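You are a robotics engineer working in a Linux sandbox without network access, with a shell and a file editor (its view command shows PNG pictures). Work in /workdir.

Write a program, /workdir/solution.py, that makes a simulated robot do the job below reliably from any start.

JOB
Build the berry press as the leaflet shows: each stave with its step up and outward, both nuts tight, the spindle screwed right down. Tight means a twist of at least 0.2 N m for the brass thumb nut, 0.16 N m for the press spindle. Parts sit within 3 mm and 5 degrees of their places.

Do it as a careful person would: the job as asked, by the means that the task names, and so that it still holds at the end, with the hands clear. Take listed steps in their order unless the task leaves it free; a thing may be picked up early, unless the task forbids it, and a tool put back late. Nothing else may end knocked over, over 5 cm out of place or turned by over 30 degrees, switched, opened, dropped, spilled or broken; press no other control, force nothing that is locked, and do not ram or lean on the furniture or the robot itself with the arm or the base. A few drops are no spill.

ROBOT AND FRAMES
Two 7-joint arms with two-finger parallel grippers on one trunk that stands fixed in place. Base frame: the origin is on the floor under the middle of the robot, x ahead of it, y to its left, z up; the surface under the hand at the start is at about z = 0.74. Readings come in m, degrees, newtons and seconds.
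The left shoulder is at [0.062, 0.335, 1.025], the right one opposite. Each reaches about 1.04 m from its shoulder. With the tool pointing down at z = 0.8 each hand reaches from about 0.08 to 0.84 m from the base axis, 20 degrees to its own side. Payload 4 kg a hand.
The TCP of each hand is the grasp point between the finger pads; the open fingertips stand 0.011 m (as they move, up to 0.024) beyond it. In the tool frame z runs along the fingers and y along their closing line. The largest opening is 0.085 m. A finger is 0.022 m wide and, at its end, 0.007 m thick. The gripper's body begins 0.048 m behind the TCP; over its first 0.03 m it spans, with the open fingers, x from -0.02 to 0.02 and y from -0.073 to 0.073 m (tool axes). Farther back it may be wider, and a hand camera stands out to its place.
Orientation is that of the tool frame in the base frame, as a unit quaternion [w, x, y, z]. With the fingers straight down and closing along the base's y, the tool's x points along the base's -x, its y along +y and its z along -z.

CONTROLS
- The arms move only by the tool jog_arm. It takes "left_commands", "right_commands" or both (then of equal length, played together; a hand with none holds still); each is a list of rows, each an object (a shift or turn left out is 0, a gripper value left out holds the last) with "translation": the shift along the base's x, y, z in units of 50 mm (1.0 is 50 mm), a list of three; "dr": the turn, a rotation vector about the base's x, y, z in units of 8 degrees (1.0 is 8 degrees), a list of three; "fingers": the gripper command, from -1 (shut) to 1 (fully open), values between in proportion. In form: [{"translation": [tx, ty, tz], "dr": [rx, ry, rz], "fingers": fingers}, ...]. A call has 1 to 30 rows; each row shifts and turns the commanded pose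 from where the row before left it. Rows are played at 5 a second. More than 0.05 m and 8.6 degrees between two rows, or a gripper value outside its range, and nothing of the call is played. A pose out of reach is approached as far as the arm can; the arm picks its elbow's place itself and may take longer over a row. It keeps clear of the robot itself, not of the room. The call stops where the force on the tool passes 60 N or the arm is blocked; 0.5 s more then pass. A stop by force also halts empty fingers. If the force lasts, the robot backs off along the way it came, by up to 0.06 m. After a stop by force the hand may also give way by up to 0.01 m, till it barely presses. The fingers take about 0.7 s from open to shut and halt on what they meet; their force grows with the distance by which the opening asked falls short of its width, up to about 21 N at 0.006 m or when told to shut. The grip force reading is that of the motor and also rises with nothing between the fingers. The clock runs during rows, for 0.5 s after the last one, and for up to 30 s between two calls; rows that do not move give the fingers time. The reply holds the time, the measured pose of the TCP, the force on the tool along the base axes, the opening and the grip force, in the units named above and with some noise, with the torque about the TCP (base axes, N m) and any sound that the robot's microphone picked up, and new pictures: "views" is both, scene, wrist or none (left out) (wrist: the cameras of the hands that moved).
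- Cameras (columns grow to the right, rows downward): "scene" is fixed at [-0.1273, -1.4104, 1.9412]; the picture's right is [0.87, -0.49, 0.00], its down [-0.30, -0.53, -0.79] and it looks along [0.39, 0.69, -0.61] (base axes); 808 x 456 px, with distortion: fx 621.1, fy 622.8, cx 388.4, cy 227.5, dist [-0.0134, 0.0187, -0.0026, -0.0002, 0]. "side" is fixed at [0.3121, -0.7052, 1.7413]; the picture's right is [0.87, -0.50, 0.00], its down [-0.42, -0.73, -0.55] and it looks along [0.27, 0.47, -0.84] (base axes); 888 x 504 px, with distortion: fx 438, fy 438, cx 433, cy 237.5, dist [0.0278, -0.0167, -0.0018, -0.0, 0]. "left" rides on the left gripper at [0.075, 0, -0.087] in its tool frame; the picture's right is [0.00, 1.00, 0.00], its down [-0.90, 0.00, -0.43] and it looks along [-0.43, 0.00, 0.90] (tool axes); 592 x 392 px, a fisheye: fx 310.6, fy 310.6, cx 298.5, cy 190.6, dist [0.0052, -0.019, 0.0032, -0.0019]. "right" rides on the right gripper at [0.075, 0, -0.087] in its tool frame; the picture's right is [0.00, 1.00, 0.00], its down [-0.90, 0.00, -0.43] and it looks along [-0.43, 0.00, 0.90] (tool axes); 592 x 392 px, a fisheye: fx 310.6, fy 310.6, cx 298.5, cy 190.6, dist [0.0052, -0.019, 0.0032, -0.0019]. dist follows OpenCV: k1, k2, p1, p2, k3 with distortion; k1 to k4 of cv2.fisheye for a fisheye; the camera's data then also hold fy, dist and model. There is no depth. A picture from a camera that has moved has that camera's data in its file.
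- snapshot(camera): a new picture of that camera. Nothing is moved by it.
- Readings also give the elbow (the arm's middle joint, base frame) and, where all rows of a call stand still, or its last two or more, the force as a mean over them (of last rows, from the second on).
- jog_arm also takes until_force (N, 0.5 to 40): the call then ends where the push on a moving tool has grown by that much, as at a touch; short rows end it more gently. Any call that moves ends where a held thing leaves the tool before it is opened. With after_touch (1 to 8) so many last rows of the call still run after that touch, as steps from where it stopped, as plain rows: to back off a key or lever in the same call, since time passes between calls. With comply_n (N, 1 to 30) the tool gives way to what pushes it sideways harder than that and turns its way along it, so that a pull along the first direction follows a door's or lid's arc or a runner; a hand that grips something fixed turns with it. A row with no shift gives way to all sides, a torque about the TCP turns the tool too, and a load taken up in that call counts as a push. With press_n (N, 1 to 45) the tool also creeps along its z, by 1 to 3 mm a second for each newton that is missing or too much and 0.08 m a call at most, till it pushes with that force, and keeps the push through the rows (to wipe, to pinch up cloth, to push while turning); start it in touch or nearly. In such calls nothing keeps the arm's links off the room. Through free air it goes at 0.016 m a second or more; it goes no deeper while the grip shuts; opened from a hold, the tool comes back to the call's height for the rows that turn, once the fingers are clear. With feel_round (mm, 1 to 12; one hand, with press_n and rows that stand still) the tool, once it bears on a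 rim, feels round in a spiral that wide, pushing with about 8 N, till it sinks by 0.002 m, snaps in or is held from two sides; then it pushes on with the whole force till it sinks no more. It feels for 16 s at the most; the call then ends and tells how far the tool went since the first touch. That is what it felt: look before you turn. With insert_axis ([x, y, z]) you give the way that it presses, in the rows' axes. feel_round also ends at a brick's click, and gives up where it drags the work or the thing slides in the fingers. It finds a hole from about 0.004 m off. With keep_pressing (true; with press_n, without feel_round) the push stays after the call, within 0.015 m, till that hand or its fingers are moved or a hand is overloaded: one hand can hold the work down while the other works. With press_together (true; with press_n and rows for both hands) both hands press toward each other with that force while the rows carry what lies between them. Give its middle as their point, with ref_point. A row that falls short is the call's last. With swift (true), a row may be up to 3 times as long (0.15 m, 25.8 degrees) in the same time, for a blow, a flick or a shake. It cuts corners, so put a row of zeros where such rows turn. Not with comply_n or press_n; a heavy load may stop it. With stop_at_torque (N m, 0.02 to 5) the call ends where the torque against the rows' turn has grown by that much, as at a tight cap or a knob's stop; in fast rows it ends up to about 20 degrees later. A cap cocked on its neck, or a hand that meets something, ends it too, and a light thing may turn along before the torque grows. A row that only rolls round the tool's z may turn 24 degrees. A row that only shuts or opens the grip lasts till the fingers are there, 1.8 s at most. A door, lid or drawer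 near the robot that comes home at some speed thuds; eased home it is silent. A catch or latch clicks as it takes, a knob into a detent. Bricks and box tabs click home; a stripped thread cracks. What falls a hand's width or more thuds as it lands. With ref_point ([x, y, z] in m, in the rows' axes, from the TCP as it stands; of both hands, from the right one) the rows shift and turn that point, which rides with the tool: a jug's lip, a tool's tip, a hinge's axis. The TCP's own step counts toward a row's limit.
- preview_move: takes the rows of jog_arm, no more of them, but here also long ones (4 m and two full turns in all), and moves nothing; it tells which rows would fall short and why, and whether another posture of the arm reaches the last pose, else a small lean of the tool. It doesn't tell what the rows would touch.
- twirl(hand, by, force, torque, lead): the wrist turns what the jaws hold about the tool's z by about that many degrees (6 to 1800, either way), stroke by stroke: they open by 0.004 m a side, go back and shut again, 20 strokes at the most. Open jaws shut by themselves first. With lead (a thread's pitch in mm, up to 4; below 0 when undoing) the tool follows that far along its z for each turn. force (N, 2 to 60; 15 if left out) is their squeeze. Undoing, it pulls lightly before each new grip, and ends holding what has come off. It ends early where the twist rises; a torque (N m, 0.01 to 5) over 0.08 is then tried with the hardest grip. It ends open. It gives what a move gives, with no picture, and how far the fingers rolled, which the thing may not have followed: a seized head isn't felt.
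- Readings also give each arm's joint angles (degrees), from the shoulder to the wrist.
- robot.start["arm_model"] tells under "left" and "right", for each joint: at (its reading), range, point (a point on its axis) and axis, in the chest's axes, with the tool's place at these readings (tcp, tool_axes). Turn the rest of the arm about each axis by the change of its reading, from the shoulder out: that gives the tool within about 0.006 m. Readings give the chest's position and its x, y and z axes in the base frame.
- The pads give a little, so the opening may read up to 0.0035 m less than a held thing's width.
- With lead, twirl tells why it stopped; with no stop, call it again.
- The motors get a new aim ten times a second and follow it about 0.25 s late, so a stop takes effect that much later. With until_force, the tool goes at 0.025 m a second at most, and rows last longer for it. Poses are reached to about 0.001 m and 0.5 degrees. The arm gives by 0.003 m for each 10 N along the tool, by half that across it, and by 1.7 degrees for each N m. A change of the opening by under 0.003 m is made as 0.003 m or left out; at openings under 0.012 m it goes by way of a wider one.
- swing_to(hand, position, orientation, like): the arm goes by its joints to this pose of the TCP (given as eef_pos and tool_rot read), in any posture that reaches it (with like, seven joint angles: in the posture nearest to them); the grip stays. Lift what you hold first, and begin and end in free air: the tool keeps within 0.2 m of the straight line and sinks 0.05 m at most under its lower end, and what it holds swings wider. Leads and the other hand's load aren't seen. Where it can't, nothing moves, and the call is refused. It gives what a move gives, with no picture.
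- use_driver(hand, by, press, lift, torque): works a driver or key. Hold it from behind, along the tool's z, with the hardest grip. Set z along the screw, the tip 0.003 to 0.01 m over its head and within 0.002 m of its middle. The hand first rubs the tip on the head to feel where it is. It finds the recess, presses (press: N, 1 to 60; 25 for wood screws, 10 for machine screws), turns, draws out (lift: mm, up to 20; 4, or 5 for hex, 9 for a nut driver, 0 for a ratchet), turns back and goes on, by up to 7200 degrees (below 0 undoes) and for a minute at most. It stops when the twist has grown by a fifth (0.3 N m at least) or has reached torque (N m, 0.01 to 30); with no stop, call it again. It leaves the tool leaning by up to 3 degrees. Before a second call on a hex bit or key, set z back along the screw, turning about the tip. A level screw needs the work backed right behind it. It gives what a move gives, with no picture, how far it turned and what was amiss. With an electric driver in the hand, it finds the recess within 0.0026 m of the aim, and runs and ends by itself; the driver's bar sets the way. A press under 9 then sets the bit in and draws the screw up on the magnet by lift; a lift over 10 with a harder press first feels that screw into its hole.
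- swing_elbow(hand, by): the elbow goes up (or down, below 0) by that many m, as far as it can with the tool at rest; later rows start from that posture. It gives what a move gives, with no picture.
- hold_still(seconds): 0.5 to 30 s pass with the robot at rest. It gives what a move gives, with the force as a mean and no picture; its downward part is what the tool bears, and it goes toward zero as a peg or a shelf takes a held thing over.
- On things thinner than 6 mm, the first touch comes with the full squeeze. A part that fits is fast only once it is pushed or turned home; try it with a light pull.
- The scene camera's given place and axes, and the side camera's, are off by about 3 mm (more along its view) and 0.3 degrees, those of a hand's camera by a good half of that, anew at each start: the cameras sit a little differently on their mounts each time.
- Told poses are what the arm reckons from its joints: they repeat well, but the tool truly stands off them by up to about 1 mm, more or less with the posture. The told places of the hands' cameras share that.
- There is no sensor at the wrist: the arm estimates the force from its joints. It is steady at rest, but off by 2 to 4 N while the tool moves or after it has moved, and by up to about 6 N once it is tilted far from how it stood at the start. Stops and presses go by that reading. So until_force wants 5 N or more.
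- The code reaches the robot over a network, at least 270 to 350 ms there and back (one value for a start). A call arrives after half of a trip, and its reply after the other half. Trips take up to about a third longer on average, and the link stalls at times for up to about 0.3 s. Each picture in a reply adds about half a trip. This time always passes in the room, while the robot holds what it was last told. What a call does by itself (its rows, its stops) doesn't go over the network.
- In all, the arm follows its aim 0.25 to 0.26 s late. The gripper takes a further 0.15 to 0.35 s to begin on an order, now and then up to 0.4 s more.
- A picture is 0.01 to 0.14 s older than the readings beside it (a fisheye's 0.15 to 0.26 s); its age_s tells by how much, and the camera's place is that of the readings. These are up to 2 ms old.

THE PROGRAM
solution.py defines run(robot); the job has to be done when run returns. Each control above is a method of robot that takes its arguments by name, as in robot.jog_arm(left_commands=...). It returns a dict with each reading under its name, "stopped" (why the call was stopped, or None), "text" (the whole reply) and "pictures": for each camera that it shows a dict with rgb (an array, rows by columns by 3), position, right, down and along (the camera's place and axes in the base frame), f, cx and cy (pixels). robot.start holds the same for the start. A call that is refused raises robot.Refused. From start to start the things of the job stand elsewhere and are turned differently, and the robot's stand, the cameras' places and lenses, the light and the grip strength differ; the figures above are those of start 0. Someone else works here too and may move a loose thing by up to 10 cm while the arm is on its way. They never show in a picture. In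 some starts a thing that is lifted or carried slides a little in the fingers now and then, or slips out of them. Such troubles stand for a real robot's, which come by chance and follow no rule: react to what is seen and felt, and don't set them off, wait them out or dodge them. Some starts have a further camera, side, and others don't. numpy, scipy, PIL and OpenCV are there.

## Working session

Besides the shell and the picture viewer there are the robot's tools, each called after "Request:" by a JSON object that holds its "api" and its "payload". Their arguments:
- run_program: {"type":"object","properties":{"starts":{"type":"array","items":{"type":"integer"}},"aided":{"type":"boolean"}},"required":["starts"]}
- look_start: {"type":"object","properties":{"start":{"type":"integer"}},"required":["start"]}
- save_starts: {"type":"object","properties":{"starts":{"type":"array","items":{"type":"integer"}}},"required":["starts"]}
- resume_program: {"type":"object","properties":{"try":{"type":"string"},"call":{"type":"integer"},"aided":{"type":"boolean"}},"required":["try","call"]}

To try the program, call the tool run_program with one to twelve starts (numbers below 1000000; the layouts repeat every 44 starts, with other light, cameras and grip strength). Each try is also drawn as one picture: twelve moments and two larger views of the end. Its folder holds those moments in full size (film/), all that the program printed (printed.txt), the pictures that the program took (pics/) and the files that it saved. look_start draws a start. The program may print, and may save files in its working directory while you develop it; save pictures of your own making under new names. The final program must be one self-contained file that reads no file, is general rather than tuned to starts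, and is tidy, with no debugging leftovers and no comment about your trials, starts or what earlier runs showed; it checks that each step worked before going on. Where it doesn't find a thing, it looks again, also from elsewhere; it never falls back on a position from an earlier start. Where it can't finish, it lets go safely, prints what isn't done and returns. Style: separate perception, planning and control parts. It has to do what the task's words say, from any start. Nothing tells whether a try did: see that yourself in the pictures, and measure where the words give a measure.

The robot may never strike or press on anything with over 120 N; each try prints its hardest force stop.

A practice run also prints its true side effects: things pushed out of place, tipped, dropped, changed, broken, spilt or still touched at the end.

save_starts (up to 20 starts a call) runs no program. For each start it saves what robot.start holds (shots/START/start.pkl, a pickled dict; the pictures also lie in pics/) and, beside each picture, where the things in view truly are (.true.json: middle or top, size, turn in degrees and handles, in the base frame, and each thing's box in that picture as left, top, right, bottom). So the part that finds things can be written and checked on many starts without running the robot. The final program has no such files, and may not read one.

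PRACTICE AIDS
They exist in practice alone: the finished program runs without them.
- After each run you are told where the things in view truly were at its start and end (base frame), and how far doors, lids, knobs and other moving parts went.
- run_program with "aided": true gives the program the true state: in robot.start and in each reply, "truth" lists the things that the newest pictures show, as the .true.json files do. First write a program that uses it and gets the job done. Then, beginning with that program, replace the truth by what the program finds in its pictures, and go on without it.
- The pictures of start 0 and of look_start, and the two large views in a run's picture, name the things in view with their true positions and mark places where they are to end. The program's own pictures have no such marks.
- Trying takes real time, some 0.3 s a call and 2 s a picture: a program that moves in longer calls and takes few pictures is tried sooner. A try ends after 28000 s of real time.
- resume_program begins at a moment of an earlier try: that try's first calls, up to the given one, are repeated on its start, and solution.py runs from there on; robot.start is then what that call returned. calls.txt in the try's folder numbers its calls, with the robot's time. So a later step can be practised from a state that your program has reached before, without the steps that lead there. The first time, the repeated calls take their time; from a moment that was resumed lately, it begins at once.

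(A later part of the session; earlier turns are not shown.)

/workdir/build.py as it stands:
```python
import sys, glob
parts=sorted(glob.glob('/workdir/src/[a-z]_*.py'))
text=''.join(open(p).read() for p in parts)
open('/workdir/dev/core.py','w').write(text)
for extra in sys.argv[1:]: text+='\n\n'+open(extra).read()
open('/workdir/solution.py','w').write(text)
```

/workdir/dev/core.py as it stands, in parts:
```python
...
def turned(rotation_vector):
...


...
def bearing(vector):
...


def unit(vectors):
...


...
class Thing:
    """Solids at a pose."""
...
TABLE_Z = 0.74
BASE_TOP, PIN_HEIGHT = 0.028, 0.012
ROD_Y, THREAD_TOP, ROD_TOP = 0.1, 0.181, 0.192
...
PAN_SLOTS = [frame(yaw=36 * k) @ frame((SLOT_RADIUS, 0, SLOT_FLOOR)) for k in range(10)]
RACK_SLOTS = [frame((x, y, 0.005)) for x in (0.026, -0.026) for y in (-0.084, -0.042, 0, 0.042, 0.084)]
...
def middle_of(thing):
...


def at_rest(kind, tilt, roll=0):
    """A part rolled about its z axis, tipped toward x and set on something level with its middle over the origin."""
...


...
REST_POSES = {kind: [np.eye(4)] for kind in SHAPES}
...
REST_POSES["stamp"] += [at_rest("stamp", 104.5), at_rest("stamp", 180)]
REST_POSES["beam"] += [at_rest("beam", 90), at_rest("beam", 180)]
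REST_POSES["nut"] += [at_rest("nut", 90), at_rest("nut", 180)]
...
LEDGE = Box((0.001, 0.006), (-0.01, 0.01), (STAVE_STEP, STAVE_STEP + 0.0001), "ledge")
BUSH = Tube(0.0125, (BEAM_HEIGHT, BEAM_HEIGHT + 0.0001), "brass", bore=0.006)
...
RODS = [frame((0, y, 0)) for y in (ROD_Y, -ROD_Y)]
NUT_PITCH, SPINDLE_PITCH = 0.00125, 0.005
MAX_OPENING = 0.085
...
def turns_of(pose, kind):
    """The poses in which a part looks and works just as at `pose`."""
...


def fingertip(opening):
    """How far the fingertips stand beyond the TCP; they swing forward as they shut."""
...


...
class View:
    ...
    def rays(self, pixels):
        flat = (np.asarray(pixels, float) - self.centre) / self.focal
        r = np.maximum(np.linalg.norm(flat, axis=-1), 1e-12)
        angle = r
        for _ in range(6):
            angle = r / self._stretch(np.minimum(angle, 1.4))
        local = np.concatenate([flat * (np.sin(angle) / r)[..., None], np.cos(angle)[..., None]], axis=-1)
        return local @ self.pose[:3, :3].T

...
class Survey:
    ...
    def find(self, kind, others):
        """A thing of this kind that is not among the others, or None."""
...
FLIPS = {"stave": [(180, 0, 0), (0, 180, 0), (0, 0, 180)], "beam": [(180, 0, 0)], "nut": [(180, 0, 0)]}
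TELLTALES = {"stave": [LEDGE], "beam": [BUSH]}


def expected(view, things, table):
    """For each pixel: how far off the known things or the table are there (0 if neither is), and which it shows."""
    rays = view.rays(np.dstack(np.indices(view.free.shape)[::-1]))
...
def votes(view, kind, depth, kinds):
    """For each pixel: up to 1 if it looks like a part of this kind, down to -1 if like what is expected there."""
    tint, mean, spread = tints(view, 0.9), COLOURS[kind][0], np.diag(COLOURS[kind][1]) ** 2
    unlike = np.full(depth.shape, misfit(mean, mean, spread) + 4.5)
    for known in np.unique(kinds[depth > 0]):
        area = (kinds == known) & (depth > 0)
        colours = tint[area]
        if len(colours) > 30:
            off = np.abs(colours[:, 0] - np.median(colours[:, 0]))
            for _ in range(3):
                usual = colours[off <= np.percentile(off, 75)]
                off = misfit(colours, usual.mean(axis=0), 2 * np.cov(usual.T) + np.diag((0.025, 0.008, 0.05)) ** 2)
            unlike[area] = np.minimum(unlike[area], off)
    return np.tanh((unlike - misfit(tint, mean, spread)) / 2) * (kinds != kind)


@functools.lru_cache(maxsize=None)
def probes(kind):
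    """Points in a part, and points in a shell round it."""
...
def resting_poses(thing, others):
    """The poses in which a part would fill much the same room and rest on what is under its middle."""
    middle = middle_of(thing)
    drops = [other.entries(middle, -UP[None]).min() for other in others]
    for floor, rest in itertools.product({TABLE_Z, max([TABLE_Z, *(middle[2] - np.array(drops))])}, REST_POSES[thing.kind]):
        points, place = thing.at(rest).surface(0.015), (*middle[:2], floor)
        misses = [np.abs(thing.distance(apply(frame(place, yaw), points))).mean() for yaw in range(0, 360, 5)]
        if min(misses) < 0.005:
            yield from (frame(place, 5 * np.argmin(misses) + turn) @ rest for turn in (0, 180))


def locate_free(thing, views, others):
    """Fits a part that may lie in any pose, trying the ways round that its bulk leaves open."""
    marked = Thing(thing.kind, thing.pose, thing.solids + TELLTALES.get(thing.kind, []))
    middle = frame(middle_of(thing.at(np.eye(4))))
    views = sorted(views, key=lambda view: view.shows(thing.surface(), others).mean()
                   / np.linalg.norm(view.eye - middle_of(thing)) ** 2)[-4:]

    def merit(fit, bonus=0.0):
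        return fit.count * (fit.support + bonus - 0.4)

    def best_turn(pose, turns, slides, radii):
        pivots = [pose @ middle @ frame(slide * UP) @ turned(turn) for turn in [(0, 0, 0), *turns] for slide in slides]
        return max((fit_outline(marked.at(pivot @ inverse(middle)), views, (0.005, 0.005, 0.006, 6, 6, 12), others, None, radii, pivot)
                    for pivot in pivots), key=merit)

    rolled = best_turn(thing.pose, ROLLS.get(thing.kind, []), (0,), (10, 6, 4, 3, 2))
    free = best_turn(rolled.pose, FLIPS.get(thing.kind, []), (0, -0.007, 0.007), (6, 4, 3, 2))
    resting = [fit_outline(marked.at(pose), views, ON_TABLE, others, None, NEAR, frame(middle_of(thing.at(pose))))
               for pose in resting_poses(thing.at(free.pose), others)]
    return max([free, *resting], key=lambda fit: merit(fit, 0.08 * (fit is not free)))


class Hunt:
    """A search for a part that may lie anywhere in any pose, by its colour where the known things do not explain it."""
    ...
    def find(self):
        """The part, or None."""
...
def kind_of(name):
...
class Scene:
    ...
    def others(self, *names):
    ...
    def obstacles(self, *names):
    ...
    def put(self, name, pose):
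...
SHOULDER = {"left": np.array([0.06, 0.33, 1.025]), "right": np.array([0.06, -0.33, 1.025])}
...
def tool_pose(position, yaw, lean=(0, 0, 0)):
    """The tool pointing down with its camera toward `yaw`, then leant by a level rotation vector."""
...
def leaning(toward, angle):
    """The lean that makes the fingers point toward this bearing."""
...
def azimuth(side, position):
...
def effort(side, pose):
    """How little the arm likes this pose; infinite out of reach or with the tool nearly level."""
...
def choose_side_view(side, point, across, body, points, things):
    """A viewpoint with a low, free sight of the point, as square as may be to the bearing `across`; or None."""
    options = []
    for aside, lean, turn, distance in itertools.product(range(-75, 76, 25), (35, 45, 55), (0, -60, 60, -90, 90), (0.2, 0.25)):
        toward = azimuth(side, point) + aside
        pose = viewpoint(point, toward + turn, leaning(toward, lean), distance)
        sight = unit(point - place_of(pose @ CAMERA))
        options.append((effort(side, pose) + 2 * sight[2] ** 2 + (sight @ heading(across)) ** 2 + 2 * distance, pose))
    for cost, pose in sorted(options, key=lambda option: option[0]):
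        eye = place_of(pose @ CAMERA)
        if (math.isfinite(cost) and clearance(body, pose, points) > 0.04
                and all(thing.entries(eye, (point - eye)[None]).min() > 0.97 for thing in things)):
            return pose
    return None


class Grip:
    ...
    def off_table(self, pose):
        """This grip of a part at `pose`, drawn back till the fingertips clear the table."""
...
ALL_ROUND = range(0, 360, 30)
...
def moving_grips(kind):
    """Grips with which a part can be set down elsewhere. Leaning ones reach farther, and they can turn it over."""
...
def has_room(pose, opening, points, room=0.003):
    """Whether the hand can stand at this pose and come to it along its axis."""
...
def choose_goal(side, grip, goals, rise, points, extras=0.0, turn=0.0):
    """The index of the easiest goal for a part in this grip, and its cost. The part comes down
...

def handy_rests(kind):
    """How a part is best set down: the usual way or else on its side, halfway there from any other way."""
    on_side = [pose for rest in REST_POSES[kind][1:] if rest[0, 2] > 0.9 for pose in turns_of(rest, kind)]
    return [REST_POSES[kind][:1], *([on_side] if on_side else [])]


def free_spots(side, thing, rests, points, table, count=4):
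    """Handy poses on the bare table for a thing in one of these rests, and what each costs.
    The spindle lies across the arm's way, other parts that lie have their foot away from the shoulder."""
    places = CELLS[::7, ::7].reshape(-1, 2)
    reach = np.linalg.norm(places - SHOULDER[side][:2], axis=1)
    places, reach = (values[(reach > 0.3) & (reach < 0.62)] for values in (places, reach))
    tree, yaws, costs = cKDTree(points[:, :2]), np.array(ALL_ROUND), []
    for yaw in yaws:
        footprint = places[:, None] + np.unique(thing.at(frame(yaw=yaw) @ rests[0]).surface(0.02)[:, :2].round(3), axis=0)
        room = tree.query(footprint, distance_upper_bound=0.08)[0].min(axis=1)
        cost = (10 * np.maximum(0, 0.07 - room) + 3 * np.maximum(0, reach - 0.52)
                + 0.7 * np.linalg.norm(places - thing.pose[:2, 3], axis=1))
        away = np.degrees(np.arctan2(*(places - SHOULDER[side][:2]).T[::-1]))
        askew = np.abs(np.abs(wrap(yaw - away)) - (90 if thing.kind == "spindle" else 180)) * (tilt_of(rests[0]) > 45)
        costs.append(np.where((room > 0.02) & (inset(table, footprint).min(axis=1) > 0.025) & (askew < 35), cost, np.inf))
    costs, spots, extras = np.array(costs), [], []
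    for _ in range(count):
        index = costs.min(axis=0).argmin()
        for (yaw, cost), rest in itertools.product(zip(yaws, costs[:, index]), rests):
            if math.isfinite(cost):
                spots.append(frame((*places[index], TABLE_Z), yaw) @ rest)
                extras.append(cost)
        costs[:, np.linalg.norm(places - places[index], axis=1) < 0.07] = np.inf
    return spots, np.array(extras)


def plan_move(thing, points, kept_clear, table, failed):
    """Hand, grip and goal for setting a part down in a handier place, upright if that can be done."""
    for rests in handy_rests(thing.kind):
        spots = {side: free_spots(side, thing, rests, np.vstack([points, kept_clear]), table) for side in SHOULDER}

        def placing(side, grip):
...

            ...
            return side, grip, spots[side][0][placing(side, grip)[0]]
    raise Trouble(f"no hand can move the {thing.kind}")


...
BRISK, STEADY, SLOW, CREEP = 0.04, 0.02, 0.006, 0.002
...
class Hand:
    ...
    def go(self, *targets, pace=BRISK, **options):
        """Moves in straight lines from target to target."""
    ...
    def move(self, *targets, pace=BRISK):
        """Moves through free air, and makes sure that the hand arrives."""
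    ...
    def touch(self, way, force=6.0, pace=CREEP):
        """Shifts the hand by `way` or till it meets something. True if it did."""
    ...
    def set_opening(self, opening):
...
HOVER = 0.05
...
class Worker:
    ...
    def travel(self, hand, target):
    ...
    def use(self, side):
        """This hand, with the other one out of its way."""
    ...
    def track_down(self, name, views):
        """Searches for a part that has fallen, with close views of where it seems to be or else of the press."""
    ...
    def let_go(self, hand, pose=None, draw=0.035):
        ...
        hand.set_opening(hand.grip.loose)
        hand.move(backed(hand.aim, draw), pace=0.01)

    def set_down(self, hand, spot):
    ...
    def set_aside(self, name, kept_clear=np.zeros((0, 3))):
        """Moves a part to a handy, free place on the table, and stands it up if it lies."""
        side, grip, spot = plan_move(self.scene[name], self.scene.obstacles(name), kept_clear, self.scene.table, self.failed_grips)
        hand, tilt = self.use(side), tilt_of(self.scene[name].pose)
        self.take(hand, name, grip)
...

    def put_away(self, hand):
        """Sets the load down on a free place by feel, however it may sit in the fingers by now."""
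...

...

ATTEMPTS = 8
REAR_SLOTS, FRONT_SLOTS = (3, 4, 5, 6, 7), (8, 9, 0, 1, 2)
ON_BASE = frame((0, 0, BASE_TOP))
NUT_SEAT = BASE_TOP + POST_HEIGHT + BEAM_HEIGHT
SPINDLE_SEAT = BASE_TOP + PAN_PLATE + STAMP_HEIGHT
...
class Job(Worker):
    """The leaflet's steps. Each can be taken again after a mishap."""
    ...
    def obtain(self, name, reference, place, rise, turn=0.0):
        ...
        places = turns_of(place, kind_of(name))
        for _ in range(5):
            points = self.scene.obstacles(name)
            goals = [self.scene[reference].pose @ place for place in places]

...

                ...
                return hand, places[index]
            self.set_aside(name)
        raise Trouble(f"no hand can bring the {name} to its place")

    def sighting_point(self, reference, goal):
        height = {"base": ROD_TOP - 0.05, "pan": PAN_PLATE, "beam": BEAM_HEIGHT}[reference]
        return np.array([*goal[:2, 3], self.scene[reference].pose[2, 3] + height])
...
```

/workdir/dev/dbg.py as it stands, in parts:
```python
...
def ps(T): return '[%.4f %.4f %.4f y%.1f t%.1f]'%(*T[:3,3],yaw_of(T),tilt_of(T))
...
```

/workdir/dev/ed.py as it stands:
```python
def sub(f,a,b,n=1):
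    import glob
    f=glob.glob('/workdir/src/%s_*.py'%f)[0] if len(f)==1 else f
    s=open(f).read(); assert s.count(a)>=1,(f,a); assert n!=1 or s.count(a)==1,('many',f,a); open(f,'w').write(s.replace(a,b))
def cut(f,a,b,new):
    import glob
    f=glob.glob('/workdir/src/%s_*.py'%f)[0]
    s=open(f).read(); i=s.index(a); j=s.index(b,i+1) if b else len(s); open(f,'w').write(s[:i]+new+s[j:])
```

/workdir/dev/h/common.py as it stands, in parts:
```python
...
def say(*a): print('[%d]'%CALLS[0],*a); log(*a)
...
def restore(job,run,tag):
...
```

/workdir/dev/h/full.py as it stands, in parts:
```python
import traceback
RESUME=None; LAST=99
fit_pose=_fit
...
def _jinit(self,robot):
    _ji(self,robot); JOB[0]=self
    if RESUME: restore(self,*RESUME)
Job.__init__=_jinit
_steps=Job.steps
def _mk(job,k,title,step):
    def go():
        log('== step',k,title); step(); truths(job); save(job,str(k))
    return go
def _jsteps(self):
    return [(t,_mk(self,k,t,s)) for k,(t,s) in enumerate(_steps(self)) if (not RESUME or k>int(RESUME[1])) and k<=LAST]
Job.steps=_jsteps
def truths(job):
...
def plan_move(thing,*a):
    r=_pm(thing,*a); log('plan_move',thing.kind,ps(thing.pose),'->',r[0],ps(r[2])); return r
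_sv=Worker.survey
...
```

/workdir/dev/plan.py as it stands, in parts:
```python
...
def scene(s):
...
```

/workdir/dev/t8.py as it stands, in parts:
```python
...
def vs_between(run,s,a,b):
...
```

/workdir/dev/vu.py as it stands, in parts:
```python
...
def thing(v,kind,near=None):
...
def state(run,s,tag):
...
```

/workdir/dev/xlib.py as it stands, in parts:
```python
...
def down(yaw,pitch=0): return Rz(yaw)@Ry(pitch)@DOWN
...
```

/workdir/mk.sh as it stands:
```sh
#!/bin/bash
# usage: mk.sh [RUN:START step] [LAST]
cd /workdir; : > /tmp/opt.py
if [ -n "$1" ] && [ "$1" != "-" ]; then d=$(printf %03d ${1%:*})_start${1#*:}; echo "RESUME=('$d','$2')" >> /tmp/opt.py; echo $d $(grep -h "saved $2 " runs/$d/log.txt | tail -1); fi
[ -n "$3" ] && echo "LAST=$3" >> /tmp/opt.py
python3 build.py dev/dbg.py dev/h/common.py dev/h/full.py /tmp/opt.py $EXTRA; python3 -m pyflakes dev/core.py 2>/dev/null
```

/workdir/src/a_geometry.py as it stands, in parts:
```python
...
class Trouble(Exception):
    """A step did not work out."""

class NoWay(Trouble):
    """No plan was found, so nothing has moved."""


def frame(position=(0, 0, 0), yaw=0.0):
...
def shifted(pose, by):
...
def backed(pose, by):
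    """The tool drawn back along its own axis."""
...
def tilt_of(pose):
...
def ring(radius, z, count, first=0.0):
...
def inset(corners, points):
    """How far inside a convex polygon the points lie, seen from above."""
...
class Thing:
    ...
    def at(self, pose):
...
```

```bash
cd /workdir/dev; cat > /tmp/e1.py <<'EOF'
from ed import *
sub('b','''[at_rest("beam", 90), at_rest("beam", 180)]''','''[at_rest("beam", 90, 90), at_rest("beam", 180)]''')
sub('b','''NUT_PITCH, SPINDLE_PITCH =''','''ON_BASE = frame((0, 0, BASE_TOP))
NUT_PITCH, SPINDLE_PITCH =''')
sub('h','''ON_BASE = frame((0, 0, BASE_TOP))
''','')
sub('d','''TELLTALES = {"stave": [LEDGE], "beam": [BUSH]}
''','''TELLTALES = {"stave": [LEDGE], "beam": [BUSH]}
# The places on another thing into which a part can fall.
SEATS = {("stave", "rack"): RACK_SLOTS, ("stave", "pan"): PAN_SLOTS, ("post", "base"): [ON_BASE @ rod for rod in RODS],
         ("nut", "base"): [rod @ frame((0, 0, THREAD_TOP)) for rod in RODS]}
''')
sub('d','''    middle = middle_of(thing)
    drops =''','''    middle = middle_of(thing)
    for seat in (other.pose @ seat for other in others for seat in SEATS.get((thing.kind, other.kind), [])):
        if np.linalg.norm(middle_of(thing.at(seat)) - middle) < 0.009:
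            yield from (seat, seat @ frame(yaw=180))
    drops =''')
sub('d','''"""The poses in which a part would fill much the same room and rest on what is under its middle."""''','''"""The poses in which a part would fill much the same room and be in a seat or rest on what is under its middle."""''')
sub('d','''        return fit.count * (fit.support + bonus - 0.4)
''','''        sunk = max(0.0, TABLE_Z - 0.002 - thing.at(fit.pose).surface(0.03)[:, 2].min())
        return fit.count * (fit.support + bonus - 40 * sunk - 0.4)
''')
sub('d','''    return max([free, *resting], key=lambda fit: merit(fit, 0.08 * (fit is not free)))''','''    return max([free, *resting], key=lambda fit: merit(fit, 0.1 * (fit is not free)))''')
cut('e','def handy_rests(kind):','def free_spots(','''def handy_rests(kind):
    """How a part is best set down: the usual way, else on its side, which is halfway there, else upside down."""
    groups = [[pose for rest in REST_POSES[kind][1:] if low < tilt_of(rest) < low + 90 for pose in turns_of(rest, kind)]
              for low in (45, 135)]
    return [REST_POSES[kind][:1], *filter(None, groups)]


''')
sub('e','''* (tilt_of(rests[0]) > 45)''','''* (45 < tilt_of(rests[0]) < 135)''')
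sub('e','''    raise Trouble(f"no hand can move the {thing.kind}")
''','''    raise NoGrip(f"no hand can move the {thing.kind}")


def plan_drag(thing, points, table):
    """A hand, a pose with its shut fingers on top of a part, and a shift that gives the part more room."""
    surface, tree, middle = thing.surface(0.005), cKDTree(points), middle_of(thing)
    top = surface[np.argmax(surface[:, 2] - 0.5 * np.linalg.norm((surface - middle)[:, :2], axis=1))]
    options = []
    for shift in (*ring(0.035, 0, 12), *ring(0.07, 0, 12)):
        start, *way, end = (tree.query(surface + share * shift)[0].min() for share in np.linspace(0, 1, 6))
        if inset(table, surface + shift).min() > 0.04:
            worth = 30 * min(end, 0.04) - 200 * max(0.0, start - min(way))
            for side, yaw, lean in itertools.product(SHOULDER, ALL_ROUND, (0, 20)):
                pose = backed(tool_pose(top, yaw, leaning(azimuth(side, top), lean)), fingertip(0) + 0.003)
                options.append((0.3 * max(effort(side, pose), effort(side, shifted(pose, shift))) - worth, side, pose, shift))
    for cost, side, pose, shift in sorted(options, key=lambda option: option[0]):
        if math.isfinite(cost) and all(has_room(shifted(pose, share * shift), 0, points) for share in (0, 0.5, 1)):
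            return side, pose, shift
    raise Trouble(f"no hand can get at the {thing.kind}")
''')
sub('g','''        hand.move(backed(hand.aim, draw), pace=0.01)
''','''        if draw:
            hand.move(backed(hand.aim, draw), pace=0.01)
''')
sub('g','''    def put_away(self, hand):''','''    def drag_clear(self, name):
        """Draws a part that cannot be gripped where it lies toward more room, with the shut fingers pressed on it."""
        side, pose, shift = plan_drag(self.scene[name], self.scene.obstacles(name), self.scene.table)
        hand = self.use(side)
        hand.set_opening(0)
        self.travel(hand, backed(pose, 0.03))
        if hand.touch(0.04 * pose[:3, 2], 6, SLOW):
            hand.go(shifted(hand.aim, shift), pace=0.004, press_n=6)
            self.scene.put(name, shifted(self.scene[name].pose, shift))
        hand.move(backed(hand.aim, HOVER), pace=0.01)
        self.scene.handled = name
        self.track_down(name, [])

    def put_away(self, hand):''')
sub('h','ATTEMPTS = 8','ATTEMPTS = 12')
sub('h','''            self.set_aside(name)
        raise Trouble(f"no hand can bring''','''            try:
                self.set_aside(name)
            except NoGrip:
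                self.drag_clear(name)
        raise Trouble(f"no hand can bring''')
sub('h','for _ in range(5):\n            points','for _ in range(6):\n            points')
sub('a','''class NoWay(Trouble):''','''class NoGrip(Trouble):
    """A part lies so that the fingers cannot get round it."""


class NoWay(Trouble):''')
EOF
PYTHONPATH=$PYTHONPATH:. python3 /tmp/e1.py; cd ..; python3 build.py; sed -n 1,45p src/a_geometry.py; grep -n "def surface" -A14 src/a_geometry.py | tail -22
```

```text
"""Builds the berry press shown on the leaflet.

The file has five parts: geometry (frames, solids, the parts' shapes), perception,
planning, control, and the job's steps. Lengths are in m, angles in degrees, and
poses are 4 x 4 matrices in the base frame.
"""
import contextlib
import copy
import functools
import itertools
import math

import cv2
import numpy as np
from scipy.optimize import least_squares
from scipy.spatial import cKDTree
from scipy.spatial.transform import Rotation

# =====================================================================================
# Geometry
# =====================================================================================

UP = np.array([0.0, 0.0, 1.0])


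class Trouble(Exception):
    """A step did not work out."""


class NoGrip(Trouble):
    """A part lies so that the fingers cannot get round it."""


class NoWay(Trouble):
    """No plan was found, so nothing has moved."""


def frame(position=(0, 0, 0), yaw=0.0):
    c, s = math.cos(math.radians(yaw)), math.sin(math.radians(yaw))
    x, y, z = position
    return np.array([[c, -s, 0, x], [s, c, 0, y], [0, 0, 1, z], [0, 0, 0, 1.0]])


def turned(rotation_vector):
    pose = np.eye(4)
223-
224-    def outline(self, eye, spacing):
225-        rows = []
226-        level = math.hypot(eye[0], eye[1])
227-        for z in (-self.half[2], self.half[2]):
228-            cap_seen = eye[2] * np.sign(z) > self.half[2]
229-            for radius, sense in ((self.radius, 1), (self.bore, -1)):
230-                if radius == 0 or (sense < 0 and not cap_seen):
231-                    continue
--
268:    def surface(self, spacing=0.008):
269-        return np.vstack([apply(self.pose @ s.pose, s.surface(spacing)) for s in self.solids])
270-
271-
272-def joined(main, *more):
273-    """Several things as one, at the pose of the first."""
274-    solids = list(main.solids)
275-    for thing in more:
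276-        for solid in map(copy.copy, thing.solids):
277-            solid.pose = inverse(main.pose) @ thing.pose @ solid.pose
278-            solids.append(solid)
279-    return Thing(main.kind, main.pose, solids)
```

```bash
cd /workdir/dev; cat > /tmp/e1.py <<'EOF'
from ed import *
sub('a','''class NoGrip(Trouble):
    """A part lies so that the fingers cannot get round it."""


''','')
sub('h','''            try:
                self.set_aside(name)
            except NoGrip:
                self.drag_clear(name)
''','''            self.set_aside(name)
''')
sub('e','''    raise NoGrip(f"no hand can move the {thing.kind}")
''','''    return None
''')
sub('e','''upright if that can be done."""''','''upright if that can be done; or None."""''')
sub('g','''        side, grip, spot = plan_move(self.scene[name], self.scene.obstacles(name), kept_clear, self.scene.table, self.failed_grips)
''','''        for _ in range(3):
            plan = plan_move(self.scene[name], self.scene.obstacles(name), kept_clear, self.scene.table, self.failed_grips)
            if plan:
                break
            self.drag_clear(name)
        else:
            raise Trouble(f"no hand can move the {name}")
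        side, grip, spot = plan
''')
sub('/workdir/dev/h/full.py',"log('plan_move',thing.kind,ps(thing.pose),'->',r[0],ps(r[2])); return r","log('plan_move',thing.kind,ps(thing.pose),'->',r and (r[0],ps(r[2]))); return r\n_pd=plan_drag\ndef plan_drag(thing,*a):\n    r=_pd(thing,*a); log('plan_drag',r[0],ps(r[1]),np.round(r[2],3)); return r")
sub('/workdir/dev/h/full.py',"k>int(RESUME[1]))","k>=FIRST[0])")
sub('/workdir/dev/h/full.py',"    if RESUME: restore(self,*RESUME)","""    if RESUME:
        restore(self,*RESUME)
        if RESUME[1][0]!='r': FIRST[0]=int(RESUME[1])+1
        else:
            for l in open('/workdir/runs/%s/log.txt'%RESUME[0]):
                if '== step' in l: FIRST[0]=int(l.split()[3])
                if 'saved %s '%RESUME[1] in l: break""")
sub('/workdir/dev/h/full.py',"RESUME=None; LAST=99","RESUME=None; LAST=99; FIRST=[0]")
EOF
PYTHONPATH=$PYTHONPATH:. python3 /tmp/e1.py; cd ..; python3 build.py; cd dev; cat > t9.py <<'EOF'
from t8 import *
import time
for s,tag,name,a,b in ((2,'r5','stave 5',337,373),(3,'r3','nut 1',673,709),(18,'r5','nut 1',778,814),(18,'r4','stave 10',447,483),(3,'r5','nut 1',797,832),(13,'r3','pan',173,211)):
    S,d=state(59,s,tag); vs=vs_between(59,s,a,b)[-13:]; t0=time.time()
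    t=Hunt(vs,kind_of(name),S.others(name),S.table).find(); t1=time.time()
    print(s,tag,len(vs),ps(S[name].pose),'->',ps(t.pose),'%.0fs'%(t1-t0))
    p=plan_move(t,S.obstacles(name),np.zeros((0,3)),S.table,[]); print('   move',p and (p[0],ps(t.pose@p[1].pose),ps(p[2])),'%.0fs'%(time.time()-t1)); t1=time.time()
    try: p=plan_drag(t,S.obstacles(name),S.table); print('   drag',p[0],ps(p[1]),p[2].round(3),'%.0fs'%(time.time()-t1))
    except Trouble as e: print(e)
EOF
python3 t9.py
```

```text
2 r5 13 [0.5237 -0.2761 0.7418 y-173.8 t90.3] -> [0.5390 -0.3701 0.7460 y97.7 t90.0] 24s
   move ('right', '[0.5303 -0.3057 0.7698 y-82.3 t180.0]', '[0.5835 -0.5010 0.7460 y180.0 t90.0]') 3s
   drag right [0.5330 -0.3255 0.7792 y0.0 t180.0] [-0.    -0.035  0.   ] 0s
3 r3 13 [0.4729 -0.0918 0.9277 y-131.5 t73.0] -> [0.4802 -0.0990 0.9210 y-3.8 t0.0] 9s
   move ('right', '[0.4856 -0.0963 0.9475 y26.2 t180.0]', '[0.4730 -0.2070 0.7400 y0.0 t0.0]') 3s
   drag right [0.4842 -0.0992 0.9642 y30.0 t180.0] [0.07 0.   0.  ] 0s
18 r5 13 [0.4699 0.0716 0.9370 y134.1 t124.1] -> [0.4671 0.0801 0.9210 y-9.7 t0.0] 8s
   move ('left', '[0.4717 0.0763 0.9475 y-39.7 t180.0]', '[0.4730 0.1920 0.7400 y0.0 t0.0]') 2s
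   drag left [0.4696 0.0832 0.9642 y-30.0 t180.0] [0.07 0.   0.  ] 0s
18 r4 13 [0.6855 -0.3959 0.8390 y12.8 t179.7] -> [0.6855 -0.3961 0.7450 y-167.9 t0.0] 21s
   move ('right', '[0.6855 -0.3961 0.8283 y12.1 t180.0]', '[0.5570 -0.4800 0.7400 y180.0 t0.0]') 1s
   drag right [0.6782 -0.3947 0.8656 y0.4 t160.0] [0.061 0.035 0.   ] 0s
3 r5 13 [0.4786 -0.2013 0.7560 y27.3 t180.0] -> [0.4787 -0.2012 0.7546 y178.1 t178.2] 7s
   move ('right', '[0.4731 -0.2010 0.7669 y-1.9 t178.2]', '[0.4730 -0.2070 0.7560 y-150.0 t180.0]') 25s
   drag right [0.4748 -0.2011 0.7819 y30.0 t180.0] [-0.03  -0.017  0.   ] 0s
13 r3 13 [0.5371 0.5695 0.7703 y148.1 t179.8] -> [0.5375 0.5701 0.7396 y149.6 t2.6] 10s
   move ('left', '[0.5383 0.5693 0.7726 y-11.8 t152.3]', '[0.5360 0.5700 0.7400 y150.0 t0.0]') 1s
   drag left [0.5241 0.5772 0.7883 y30.0 t180.0] [0.035 0.    0.   ] 1s
```

```bash
cd /workdir/dev; cat > t9.py <<'EOF'
from t8 import *
import time
S,d=state(59,3,'r5'); P=S['leaflet'].surface()
for kind in sys.argv[1:]:
  for k,r in enumerate(REST_POSES[kind][1:]):
    for yaw in (0,70,160,250):
        t=Thing(kind,frame((0.5,-0.25,0.74),yaw)@r); out=[]; t0=time.time()
        for _ in range(4):
            p=plan_move(t,P,np.zeros((0,3)),S.table,[])
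            if not p: out.append('NONE'); break
            out.append('%s lean%.0f/%.0f give%.0f t%.0f'%(p[0][0],180-tilt_of(t.pose@p[1].pose),180-tilt_of(p[2]@p[1].pose),1000*p[1].give,tilt_of(p[2]))); t=t.at(p[2])
            if tilt_of(t.pose)<1: break
        print(kind,k,'t%.0f'%tilt_of(r),yaw,' > '.join(out),'%.0fs'%(time.time()-t0),flush=True)
EOF
(timeout 550 python3 t9.py nut beam > /tmp/o1.txt &  timeout 550 python3 t9.py stave post stamp > /tmp/o2.txt; wait); cat /tmp/o1.txt /tmp/o2.txt
```

```text
nut 0 t90 0 r lean41/60 give1 t0 3s
nut 0 t90 70 l lean60/30 give7 t0 4s
nut 0 t90 160 r lean52/45 give0 t0 2s
nut 0 t90 250 r lean52/45 give0 t0 3s
nut 1 t180 0 r lean30/60 give3 t90 > r lean52/45 give0 t0 11s
nut 1 t180 70 r lean30/60 give3 t90 > r lean52/45 give0 t0 10s
nut 1 t180 160 r lean30/60 give3 t90 > r lean52/45 give0 t0 10s
nut 1 t180 250 r lean30/60 give3 t90 > r lean52/45 give0 t0 9s
beam 0 t90 0 NONE 1s
beam 0 t90 70 NONE 1s
beam 0 t90 160 NONE 0s
beam 0 t90 250 NONE 1s
beam 1 t180 0 r lean0/0 give12 t180 > r lean0/0 give12 t180 > r lean0/0 give12 t180 > r lean0/0 give12 t180 13s
beam 1 t180 70 r lean0/0 give12 t180 > r lean0/0 give12 t180 > r lean0/0 give12 t180 > r lean0/0 give12 t180 14s
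beam 1 t180 160 r lean0/0 give12 t180 > r lean0/0 give12 t180 > r lean0/0 give12 t180 > r lean0/0 give12 t180 14s
beam 1 t180 250 r lean0/0 give12 t180 > r lean0/0 give12 t180 > r lean0/0 give12 t180 > r lean0/0 give12 t180 15s
stave 0 t90 0 r lean30/60 give4 t0 1s
stave 0 t90 70 l lean45/45 give0 t0 2s
stave 0 t90 160 l lean30/60 give4 t0 2s
stave 0 t90 250 r lean30/60 give4 t0 2s
stave 1 t90 0 r lean30/60 give9 t0 1s
stave 1 t90 70 l lean45/45 give6 t0 2s
stave 1 t90 160 l lean30/60 give9 t0 1s
stave 1 t90 250 r lean30/60 give9 t0 2s
stave 2 t90 0 r lean30/60 give4 t0 1s
stave 2 t90 70 l lean45/45 give0 t0 2s
stave 2 t90 160 l lean30/60 give4 t0 1s
stave 2 t90 250 r lean30/60 give4 t0 2s
stave 3 t90 0 r lean30/60 give9 t0 1s
stave 3 t90 70 l lean45/45 give6 t0 2s
stave 3 t90 160 l lean30/60 give9 t0 2s
stave 3 t90 250 r lean30/60 give9 t0 2s
post 0 t90 0 r lean30/60 give11 t0 2s
post 0 t90 70 l lean45/45 give9 t0 2s
post 0 t90 160 l lean30/60 give11 t0 2s
post 0 t90 250 r lean30/60 give11 t0 2s
stamp 0 t104 0 r lean44/60 give12 t0 3s
stamp 0 t104 70 l lean44/60 give12 t0 2s
stamp 0 t104 160 r lean53/60 give10 t0 1s
stamp 0 t104 250 r lean53/60 give10 t0 1s
stamp 1 t180 0 l lean60/16 give12 t104 > l lean53/60 give10 t0 3s
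stamp 1 t180 70 l lean60/16 give12 t104 > l lean53/60 give10 t0 3s
stamp 1 t180 160 l lean60/16 give12 t104 > l lean53/60 give10 t0 3s
stamp 1 t180 250 l lean60/16 give12 t104 > l lean53/60 give10 t0 3s
```

```bash
cd /workdir/dev; cat > /tmp/e1.py <<'EOF'
from ed import *
sub('e','''    tree, yaws, costs = cKDTree(points[:, :2]), np.array(ALL_ROUND), []
''','''    tree, yaws, costs = cKDTree(points[:, :2]), np.array(ALL_ROUND), []
    roomy = 0.07 if rests[0] is REST_POSES[thing.kind][0] else 0.15
''')
sub('e','distance_upper_bound=0.08)[0].min(axis=1)','distance_upper_bound=roomy)[0].min(axis=1)')
sub('e','10 * np.maximum(0, 0.07 - room)','10 * np.maximum(0, roomy - room)')
sub('e','''            worth = 30 * min(end, 0.04) - 200 * max(0.0, start - min(way))
''','''            righting = -unit(shift) @ thing.pose[:3, 2] * (thing.kind == "beam")
            worth = 30 * min(end, 0.04) - 200 * max(0.0, start - min(way)) + righting
''')
sub('e','''"""A hand, a pose with its shut fingers on top of a part, and a shift that gives the part more room."""''','''"""A hand, a pose with its shut fingers on top of a part, and a shift that gives the part more room
    or topples a beam from its side onto its underside."""''')
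EOF
PYTHONPATH=$PYTHONPATH:. python3 /tmp/e1.py; cd ..; python3 build.py; cd dev; cat > t9.py <<'EOF'
from t8 import *
S,d=state(59,3,'r5'); t=S['nut 1']; out=[]
for _ in range(4):
    p=plan_move(t,S.obstacles('nut 1'),np.zeros((0,3)),S.table,[])
    if not p: print('NONE'); break
    print(p[0],ps(p[2])); t=t.at(p[2])
    if tilt_of(t.pose)<1: break
EOF
python3 t9.py; cat > h/x.py <<'EOF'
_js2=Job.steps
def _x(job):
    job.track_down('stave 5',[]); say(ps(job.scene['stave 5'].pose))
    job.drag_clear('stave 5'); say(ps(job.scene['stave 5'].pose)); truths(job)
    job.drag_clear('beam'); say(ps(job.scene['beam'].pose))
def _js3(self): return [('x',lambda:_x(self))]+_js2(self)
Job.steps=_js3
EOF
cd ..; EXTRA=dev/h/x.py ./mk.sh 59:2 r7 13
```

```text
right [0.4310 -0.6060 0.7560 y-30.0 t180.0]
right [0.4310 -0.6060 0.7560 y-30.0 t180.0]
right [0.4310 -0.6060 0.7560 y-30.0 t180.0]
right [0.4310 -0.6060 0.7560 y-30.0 t180.0]
059_start2 [449] saved r7 clock 1309.9 real 1882
```

```bash
cd /workdir/dev; cat > t9.py <<'EOF'
from t8 import *
S,d=state(59,3,'r5'); t=S['nut 1'].at(frame((.431,-.606,.74),-30)@REST_POSES['nut'][2]); P=S.obstacles('nut 1')
rests=handy_rests('nut')[1]; spots,ex=free_spots('right',t,rests,P,S.table)
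print(sorted({(round(s[0,3],2),round(s[1,3],2),round(bearing(s[:3,2])),round(e,2)) for s,e in zip(spots,ex)}))
import collections; C=collections.Counter()
for full in moving_grips('nut'):
    g=full.off_table(t.pose); T=t.pose@g.pose
    if g.give<0 or not math.isfinite(effort('right',T)): continue
    room=has_room(T,g.opening,P); e=min(effort('right',s@g.pose) for s in spots)
    C[(round(180-tilt_of(T)),round(T[2,0],1),room,math.isfinite(e),math.isfinite(choose_goal('right',g,spots,0.04,P,ex)[1]))]+=1
for k in sorted(C): print(k,C[k])
EOF
python3 t9.py
```

```text
[(np.float64(0.44), np.float64(-0.7), 120, np.float64(0.06)), (np.float64(0.44), np.float64(-0.69), 150, np.float64(0.06)), (np.float64(0.44), np.float64(-0.61), 120, np.float64(0.01)), (np.float64(0.44), np.float64(-0.61), 150, np.float64(0.0)), (np.float64(0.5), np.float64(-0.74), 120, np.float64(0.31)), (np.float64(0.5), np.float64(-0.74), 150, np.float64(0.31)), (np.float64(0.5), np.float64(-0.65), 120, np.float64(0.11)), (np.float64(0.5), np.float64(-0.65), 150, np.float64(0.11))]
(0, np.float64(0.0), True, False, False) 66
(15, np.float64(-0.3), True, False, False) 72
(15, np.float64(0.3), True, False, False) 66
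(30, np.float64(-0.5), True, False, False) 60
(30, np.float64(0.5), True, False, False) 48
```

```bash
cd /workdir/dev; cat > /tmp/e1.py <<'EOF'
from ed import *
sub('e','''    roomy = 0.07 if rests[0] is REST_POSES[thing.kind][0] else 0.15
''','''    roomy = 0.07 if rests[0] is REST_POSES[thing.kind][0] else 0.15
    lie = 90 if thing.kind == "spindle" or tilt_of(thing.pose) > 125 else 180
''')
sub('e','''(90 if thing.kind == "spindle" else 180))''','''lie)''')
sub('e','''    The spindle lies across the arm's way, other parts that lie have their foot away from the shoulder."""''','''    The spindle and a part that is being turned over lie across the arm's way, others with their foot away from the shoulder."""''')
EOF
PYTHONPATH=$PYTHONPATH:. python3 /tmp/e1.py; cd ..; python3 build.py; cd dev; cat > t9.py <<'EOF'
from t8 import *
S,d=state(59,3,'r5'); 
for kind,pose in (('nut',S['nut 1'].pose),('stave',frame((.45,-.25,.835))@turned((180,0,0))),('stamp',frame((.45,.25,.74))@REST_POSES['stamp'][2])):
  t=Thing(kind,pose)
  for _ in range(4):
    p=plan_move(t,S.obstacles('nut 1'),np.zeros((0,3)),S.table,[])
    if not p: print('NONE'); break
    print(kind,p[0],ps(p[2])); t=t.at(p[2])
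    if tilt_of(t.pose)<1: break
EOF
python3 t9.py; cd ..;  EXTRA=dev/h/x.py ./mk.sh 59:2 r7 13
```

```text
nut right [0.4900 -0.6549 0.7530 y150.0 t90.0]
nut right [0.4730 -0.6480 0.7400 y0.0 t0.0]
NONE
stamp left [0.4755 0.3797 0.7779 y-21.8 t104.5]
stamp left [0.5360 0.4230 0.7400 y180.0 t0.0]
059_start2 [449] saved r7 clock 1309.9 real 1882
```

Request:
{"api": "resume_program", "payload": {"try": "059_start2", "call": 449}}

```text
start 2: the program ran to its end; ended at 4510 s after 1519 calls; force stops 0; side effects: none; picture: runs/060_start2/film.png
truly, at the start (base frame, m): press base middle [0.616, 0.005, 0.836], turned -95.0 degrees; juice pan middle [0.658, 0.254, 0.755], turned -78.0 degrees; basket stave middle [0.571, -0.181, 0.792], turned -88.0 degrees; basket stave middle [0.573, -0.223, 0.792], turned -88.0 degrees; basket stave middle [0.575, -0.264, 0.792], turned -88.0 degrees; basket stave middle [0.576, -0.306, 0.792], turned -88.0 degrees; basket stave middle [0.578, -0.348, 0.792], turned -88.0 degrees; basket stave middle [0.623, -0.178, 0.792], turned -88.0 degrees; basket stave middle [0.625, -0.22, 0.792], turned -88.0 degrees; basket stave middle [0.627, -0.262, 0.792], turned -88.0 degrees; basket stave middle [0.628, -0.304, 0.792], turned -88.0 degrees; basket stave middle [0.63, -0.346, 0.792], turned -88.0 degrees; green hoop middle [0.7, 0.45, 0.748], turned -144.0 degrees; press stamp middle [0.45, 0.348, 0.788], turned -135.0 degrees; press post middle [0.452, 0.49, 0.802], turned 146.0 degrees; press post middle [0.598, 0.475, 0.802], turned -95.0 degrees
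truly, at the end (base frame, m): press base middle [0.451, 0.02, 0.836], turned -96.0 degrees; juice pan middle [0.436, 0.021, 0.783], turned -96.0 degrees; basket stave middle [0.581, -0.175, 0.792], turned -89.0 degrees; basket stave middle [0.608, -0.21, 0.799], turned -83.0 degrees; basket stave middle [0.583, -0.259, 0.792], turned -89.0 degrees; basket stave middle [0.462, -0.023, 0.819], turned 13.0 degrees; basket stave middle [0.44, 0.681, 0.746], turned -52.0 degrees; basket stave middle [0.633, -0.175, 0.792], turned -89.0 degrees; basket stave middle [0.638, -0.217, 0.793], turned -89.0 degrees; basket stave middle [0.634, -0.259, 0.792], turned -89.0 degrees; basket stave middle [0.634, -0.301, 0.792], turned -89.0 degrees; basket stave middle [0.635, -0.343, 0.792], turned -90.0 degrees; green hoop middle [0.7, 0.45, 0.748], turned -144.0 degrees; press stamp middle [0.45, 0.348, 0.788], turned -135.0 degrees; press post middle [0.452, 0.49, 0.802], turned 146.0 degrees; press post middle [0.598, 0.475, 0.802], turned -95.0 degrees
[458] [0.5255 -0.2776 0.7502 y7.1 t89.2]
[471] [0.5255 -0.2771 0.7497 y6.4 t88.2]
[495] [0.4794 -0.2693 0.7694 y-144.6 t93.1]
Trouble: no hand can get at the stave.
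Trouble: no hand can bring the stave 5 to its place.
Trouble: no hand can bring the stave 5 to its place.
Trouble: no hand can bring the stave 5 to its place.
Trouble: no hand can bring the stave 5 to its place.
Trouble: no hand can bring the stave 5 to its place.
Trouble: no hand can bring the stave 5 to its place.
Trouble: the left hand stopped in row 3 (left hand): the held thing left the tool; the commanded pose is now the measured one.
Trouble: no hand can bring the stave 5 to its place.
Trouble: no hand can bring the stave 5 to its place.
Trouble: the left hand stopped in row 1 (left hand): the held thing left the tool; the commanded pose is now the measured one.
Trouble: the left hand stopped in row 3 (left hand): the held thing left the tool; the commanded pose is now the measured one.
Giving up, as it failed 12 times. Not done: the stave in slot 5, the stave in slot 6, the stave in slot 7, the stave in slot 8, the stave in slot 9, the stave in slot 10, the stave in slot 1, the stave in slot 2, the stave in slot 3.
```

```bash
cd /workdir; grep -v TRUTH runs/060_start2/log.txt | grep -v "saved\|== step" | sed 's/< .*//' | cut -c1-150 | head -90
```

```text
[458] hunt stave 3 [0.5255 -0.2776 0.7502 y7.1 t89.2] mid [ 0.532 -0.325  0.751] 17s
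[458] [0.5255 -0.2776 0.7502 y7.1 t89.2]
[458] plan_drag right [0.5355 -0.3265 0.7894 y0.0 t180.0] [0.   0.07 0.  ]
[461] touch [  0.   0. -40.] False went -39.7 [0.5356 -0.3264 0.7790 y0.0 t179.7] [0.2 1.1 2.1]
[471] hunt stave 3 [0.5255 -0.2771 0.7497 y6.4 t88.2] mid [ 0.532 -0.324  0.751] 16s
[471] [0.5255 -0.2771 0.7497 y6.4 t88.2]
[471] plan_drag right [0.4595 -0.2736 0.8135 y0.0 t180.0] [0.061 0.035 0.   ]
[474] touch [  0.   0. -40.] True went -31.7 [0.4593 -0.2738 0.8118 y-0.2 t179.9] [-2.1 -1.8  4.1]
[486] hunt beam 3 [0.4793 -0.2698 0.7695 y-144.5 t93.7] mid [ 0.473 -0.261  0.769] 7s
[495] hunt beam 6 [0.4794 -0.2693 0.7694 y-144.6 t93.1] mid [ 0.473 -0.26   0.769] 10s
[495] [0.4794 -0.2693 0.7694 y-144.6 t93.1]
[495] plan_move stave [0.5255 -0.2771 0.7497 y6.4 t88.2] -> None
[495] plan_drag right [0.5353 -0.3258 0.7898 y0.0 t180.0] [0.   0.07 0.  ]
[498] touch [  0.   0. -40.] False went -40.0 [0.5347 -0.3260 0.7792 y0.0 t179.9] [ 0.9 -0.4 -0.4]
[508] hunt stave 3 [0.5237 -0.2759 0.7420 y-174.8 t90.5] mid [ 0.53  -0.323  0.742] 13s
[508] plan_move stave [0.5237 -0.2759 0.7420 y-174.8 t90.5] -> None
[508] TROUBLE no hand can get at the stave 
[509] touch [0. 0. 0.] False went 0.0 [0.2404 0.4999 1.0801 y45.2 t179.8] [ 3.4 -0.7 -1.7]
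[510] touch [0. 0. 0.] False went 0.0 [0.5084 -0.4280 0.8781 y-12.4 t179.7] [ 1.2  0.5 -0.1]
[534] survey rack[0.6076 -0.2592 0.7400 y-179.4 t0.0] stave 1[0.5806 -0.1754 0.7450 y-179.4 t0.0] stave 3[0.5816 -0.2594 0.7450 y-179.4 t0.0] stave 6[
[534] hunt stave 10 [0.5263 -0.2764 0.7460 y-82.6 t90.0] mid [ 0.532 -0.324  0.746] 16s
[543] hunt stave 13 [0.5388 -0.3702 0.7460 y97.6 t90.0] mid [ 0.533 -0.323  0.746] 18s
[543] hunt stave 10 [0.6412 -0.2169 0.7620 y5.3 t0.0] mid [ 0.641 -0.217  0.81 ] 17s
[552] hunt stave 13 [0.6347 -0.2181 0.7635 y4.2 t6.1] mid [ 0.64  -0.217  0.811] 19s
[552] plan_move stave [0.5388 -0.3702 0.7460 y97.6 t90.0] -> ('right', '[0.4511 -0.2042 0.7460 y-150.0 t90.0]')
[555] locate stave 1 [0.  0.8 1. ][ 0.1 -0.  -0. ] 0.92 206 <measure
[561] touch [  0.   0. -22.] False went -21.4 [0.5295 -0.3047 0.7665 y-82.1 t179.8] [-0.4  0.8  0.9]
[561] grip stave 5 right [0.5292 -0.3047 0.7663 y-82.4 t180.0] lean0
[562] opening 0.0199
[564] locate_held stave 1 [ 2.3 -0.   0.1][-0.3 -0.2  0. ] 1.00 189 <measure_load
[566] locate_held stave 1 [ 4.  -0.1  0. ][-0.1 -3.2  0. ] 0.99 190 <measure_load
[568] touch [ -0.  -0. -25.] True went -17.2 [0.4509 -0.2039 0.7439 y-42.9 t90.0] [-0.2 -0.4  1.3]
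[570] plan_move stave [0.4511 -0.2042 0.7460 y-150.0 t90.0] -> ('left', '[0.4511 0.6778 0.7460 y-150.0 t90.0]')
[574] locate stave 1 [ 0.  -0.3  1.6][ 1.3  0.  -0. ] 0.89 195 <measure
[580] touch [ -5.   -2.7 -21.3] False went -22.2 [0.3976 -0.2330 0.7682 y29.0 t165.1] [ 3.1 -0.9  0.9]
[580] grip stave 5 left [0.3979 -0.2327 0.7693 y28.7 t165.0] lean15
[581] opening 0.0199
[583] locate_held stave 1 [ 1.6 -0.6  1.1][-0.6  1.7  0.1] 0.91 173 <measure_load
[586] locate_held stave 1 [1.3 0.1 0.5][ 0.5 -0.6 -0. ] 0.90 174 <measure_load
[588] touch [ -0.  -0. -25.] True went -18.8 [0.4507 0.6772 0.7422 y65.6 t90.1] [ 2.3 -1.2  0.8]
[590] plan_move stave [0.4511 0.6778 0.7460 y-150.0 t90.0] -> ('left', '[0.4511 0.6778 0.7460 y-150.0 t90.0]')
[593] locate stave 1 [ 0.   0.6 -1.1][-0.4  0.   0. ] 0.90 176 <measure
[599] touch [ -0.   0. -22.] False went -22.9 [0.4350 0.6671 0.7663 y30.6 t179.9] [ 2.3  0.1 -1.4]
[599] grip stave 5 left [0.4347 0.6679 0.7668 y30.4 t180.0] lean0
[600] opening 0.0199
[602] locate_held stave 1 [ 1.7  0.  -1.8][0.4 0.3 0. ] 0.99 126 <measure_load
[604] locate_held stave 1 [0.1 0.  0. ][-0. -0.  0.] 0.97 127 <measure_load
[606] touch [ -0.  -0. -25.] True went -16.8 [0.4515 0.6771 0.7444 y19.3 t90.4] [ 2.1  0.2 -0.8]
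[608] plan_move stave [0.4511 0.6778 0.7460 y-150.0 t90.0] -> ('left', '[0.4511 0.6778 0.7460 y-150.0 t90.0]')
[611] locate stave 1 [0.  0.7 1.7][-0.4  0.   0. ] 0.90 175 <measure
[616] touch [ -0.   0. -22.] False went -22.2 [0.4325 0.6666 0.7669 y30.6 t179.9] [ 2.6 -0.1  0.4]
[616] grip stave 5 left [0.4324 0.6671 0.7674 y30.4 t180.0] lean0
[617] opening 0.0199
[619] locate_held stave 1 [ 1.4 -0.2 -1.7][-0.1  0.4 -0. ] 0.97 126 <measure_load
[621] locate_held stave 1 [0.2 0.  0. ][ 0.  -0.1 -0. ] 0.98 127 <measure_load
[623] touch [ -0.  -0. -25.] True went -16.1 [0.4516 0.6774 0.7445 y45.1 t90.3] [1.2 0.6 0.1]
[625] plan_move stave [0.4511 0.6778 0.7460 y-150.0 t90.0] -> ('left', '[0.4511 0.6778 0.7460 y-150.0 t90.0]')
[628] locate stave 1 [0.  0.5 2. ][-0.2 -0.   0. ] 0.90 175 <measure
[634] touch [ -0.   0. -22.] False went -22.8 [0.4325 0.6658 0.7667 y30.5 t179.9] [2.1 0.4 0.2]
[634] grip stave 5 left [0.4318 0.6667 0.7676 y30.2 t180.0] lean0
[635] opening 0.0199
[637] locate_held stave 1 [ 1.4 -0.3 -2.9][-1.6  2.5 -0.3] 0.65 125 <measure_load
[639] locate_held stave 1 [-0.3  0.  -0.1][ 0.1  0.7 -0.1] 0.59 121 <measure_load
[641] touch [ -0.  -0. -25.] True went -12.5 [0.4522 0.6776 0.7487 y49.8 t90.4] [ 2.7 -0.6  0. ]
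[643] plan_move stave [0.4511 0.6778 0.7460 y-150.0 t90.0] -> ('left', '[0.4511 0.6778 0.7460 y-150.0 t90.0]')
[646] locate stave 1 [0.  0.8 1.8][ 1.4  0.  -0. ] 0.90 174 <measure
[648] touch [ -0.   0. -22.] False went -22.2 [0.4330 0.6663 0.7669 y29.0 t179.8] [ 2.5  0.1 -0.2]
[648] grip stave 5 left [0.4324 0.6666 0.7669 y28.6 t180.0] lean0
[649] opening 0.0199
[651] locate_held stave 1 [ 1.9 -0.  -1.9][0.4 0.  0. ] 0.98 126 <measure_load
[653] locate_held stave 1 [ 0.2 -0.   0.1][-0.  -0.   0.1] 0.98 126 <measure_load
[655] touch [ -0.  -0. -25.] True went -17.2 [0.4516 0.6773 0.7443 y-2.5 t90.3] [ 3.7 -0.3  0.8]
[657] TROUBLE no hand can bring the stave 5 to its place 
[658] touch [0. 0. 0.] False went -0.2 [0.4331 0.6662 0.8167 y30.5 t179.8] [ 3.3  0.5 -0.4]
[660] touch [0. 0. 0.] False went 0.0 [0.2403 -0.4999 1.0796 y-45.0 t179.8] [1.8 0.  0.4]
[684] survey  MISSING ['stave 5']
[684] hunt stave 10 [0.3804 0.5981 0.8266 y-61.2 t156.1] mid [0.38  0.617 0.783] 13s
[695] hunt stave 13 [0.4518 0.6777 0.7460 y-149.7 t90.0] mid [0.411 0.654 0.746] 7s
[704] hunt stave 16 [0.4522 0.6780 0.7460 y-149.7 t90.0] mid [0.411 0.654 0.746] 21s
[704] plan_move stave [0.4522 0.6780 0.7460 y-149.7 t90.0] -> ('left', '[0.4721 0.6988 0.7460 y-150.0 t90.0]')
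[707] locate stave 1 [ 0.   0.1 -0. ][ 0.  0. -0.] 0.91 175 <measure
[713] touch [ -0.   0. -22.] False went -22.0 [0.4349 0.6680 0.7670 y30.5 t179.8] [ 1.4  0.7 -0.5]
[713] grip stave 5 left [0.4351 0.6681 0.7667 y30.3 t180.0] lean0
[714] opening 0.0199
[716] locate_held stave 1 [ 0.3 -0.2  0.7][-0.1  1.   0. ] 0.98 122 <measure_load
[718] locate_held stave 1 [0.4 0.  0.2][ 0.1 -0.1  0. ] 0.96 122 <measure_load
[720] touch [ -0.  -0. -25.] True went -16.1 [0.4721 0.6991 0.7450 y44.2 t90.1] [ 2.2 -0.8 -0.6]
[722] plan_move stave [0.4721 0.6988 0.7460 y-150.0 t90.0] -> ('left', '[0.4721 0.6988 0.7460 y-150.0 t90.0]')
[725] locate stave 1 [ 0.  -0.4  2.7][-0. -0.  0.] 0.90 175 <measure
[731] touch [ -0.   0. -22.] False went -23.0 [0.4525 0.6884 0.7659 y30.0 t179.8] [ 1.2 -1.1 -0.5]
```

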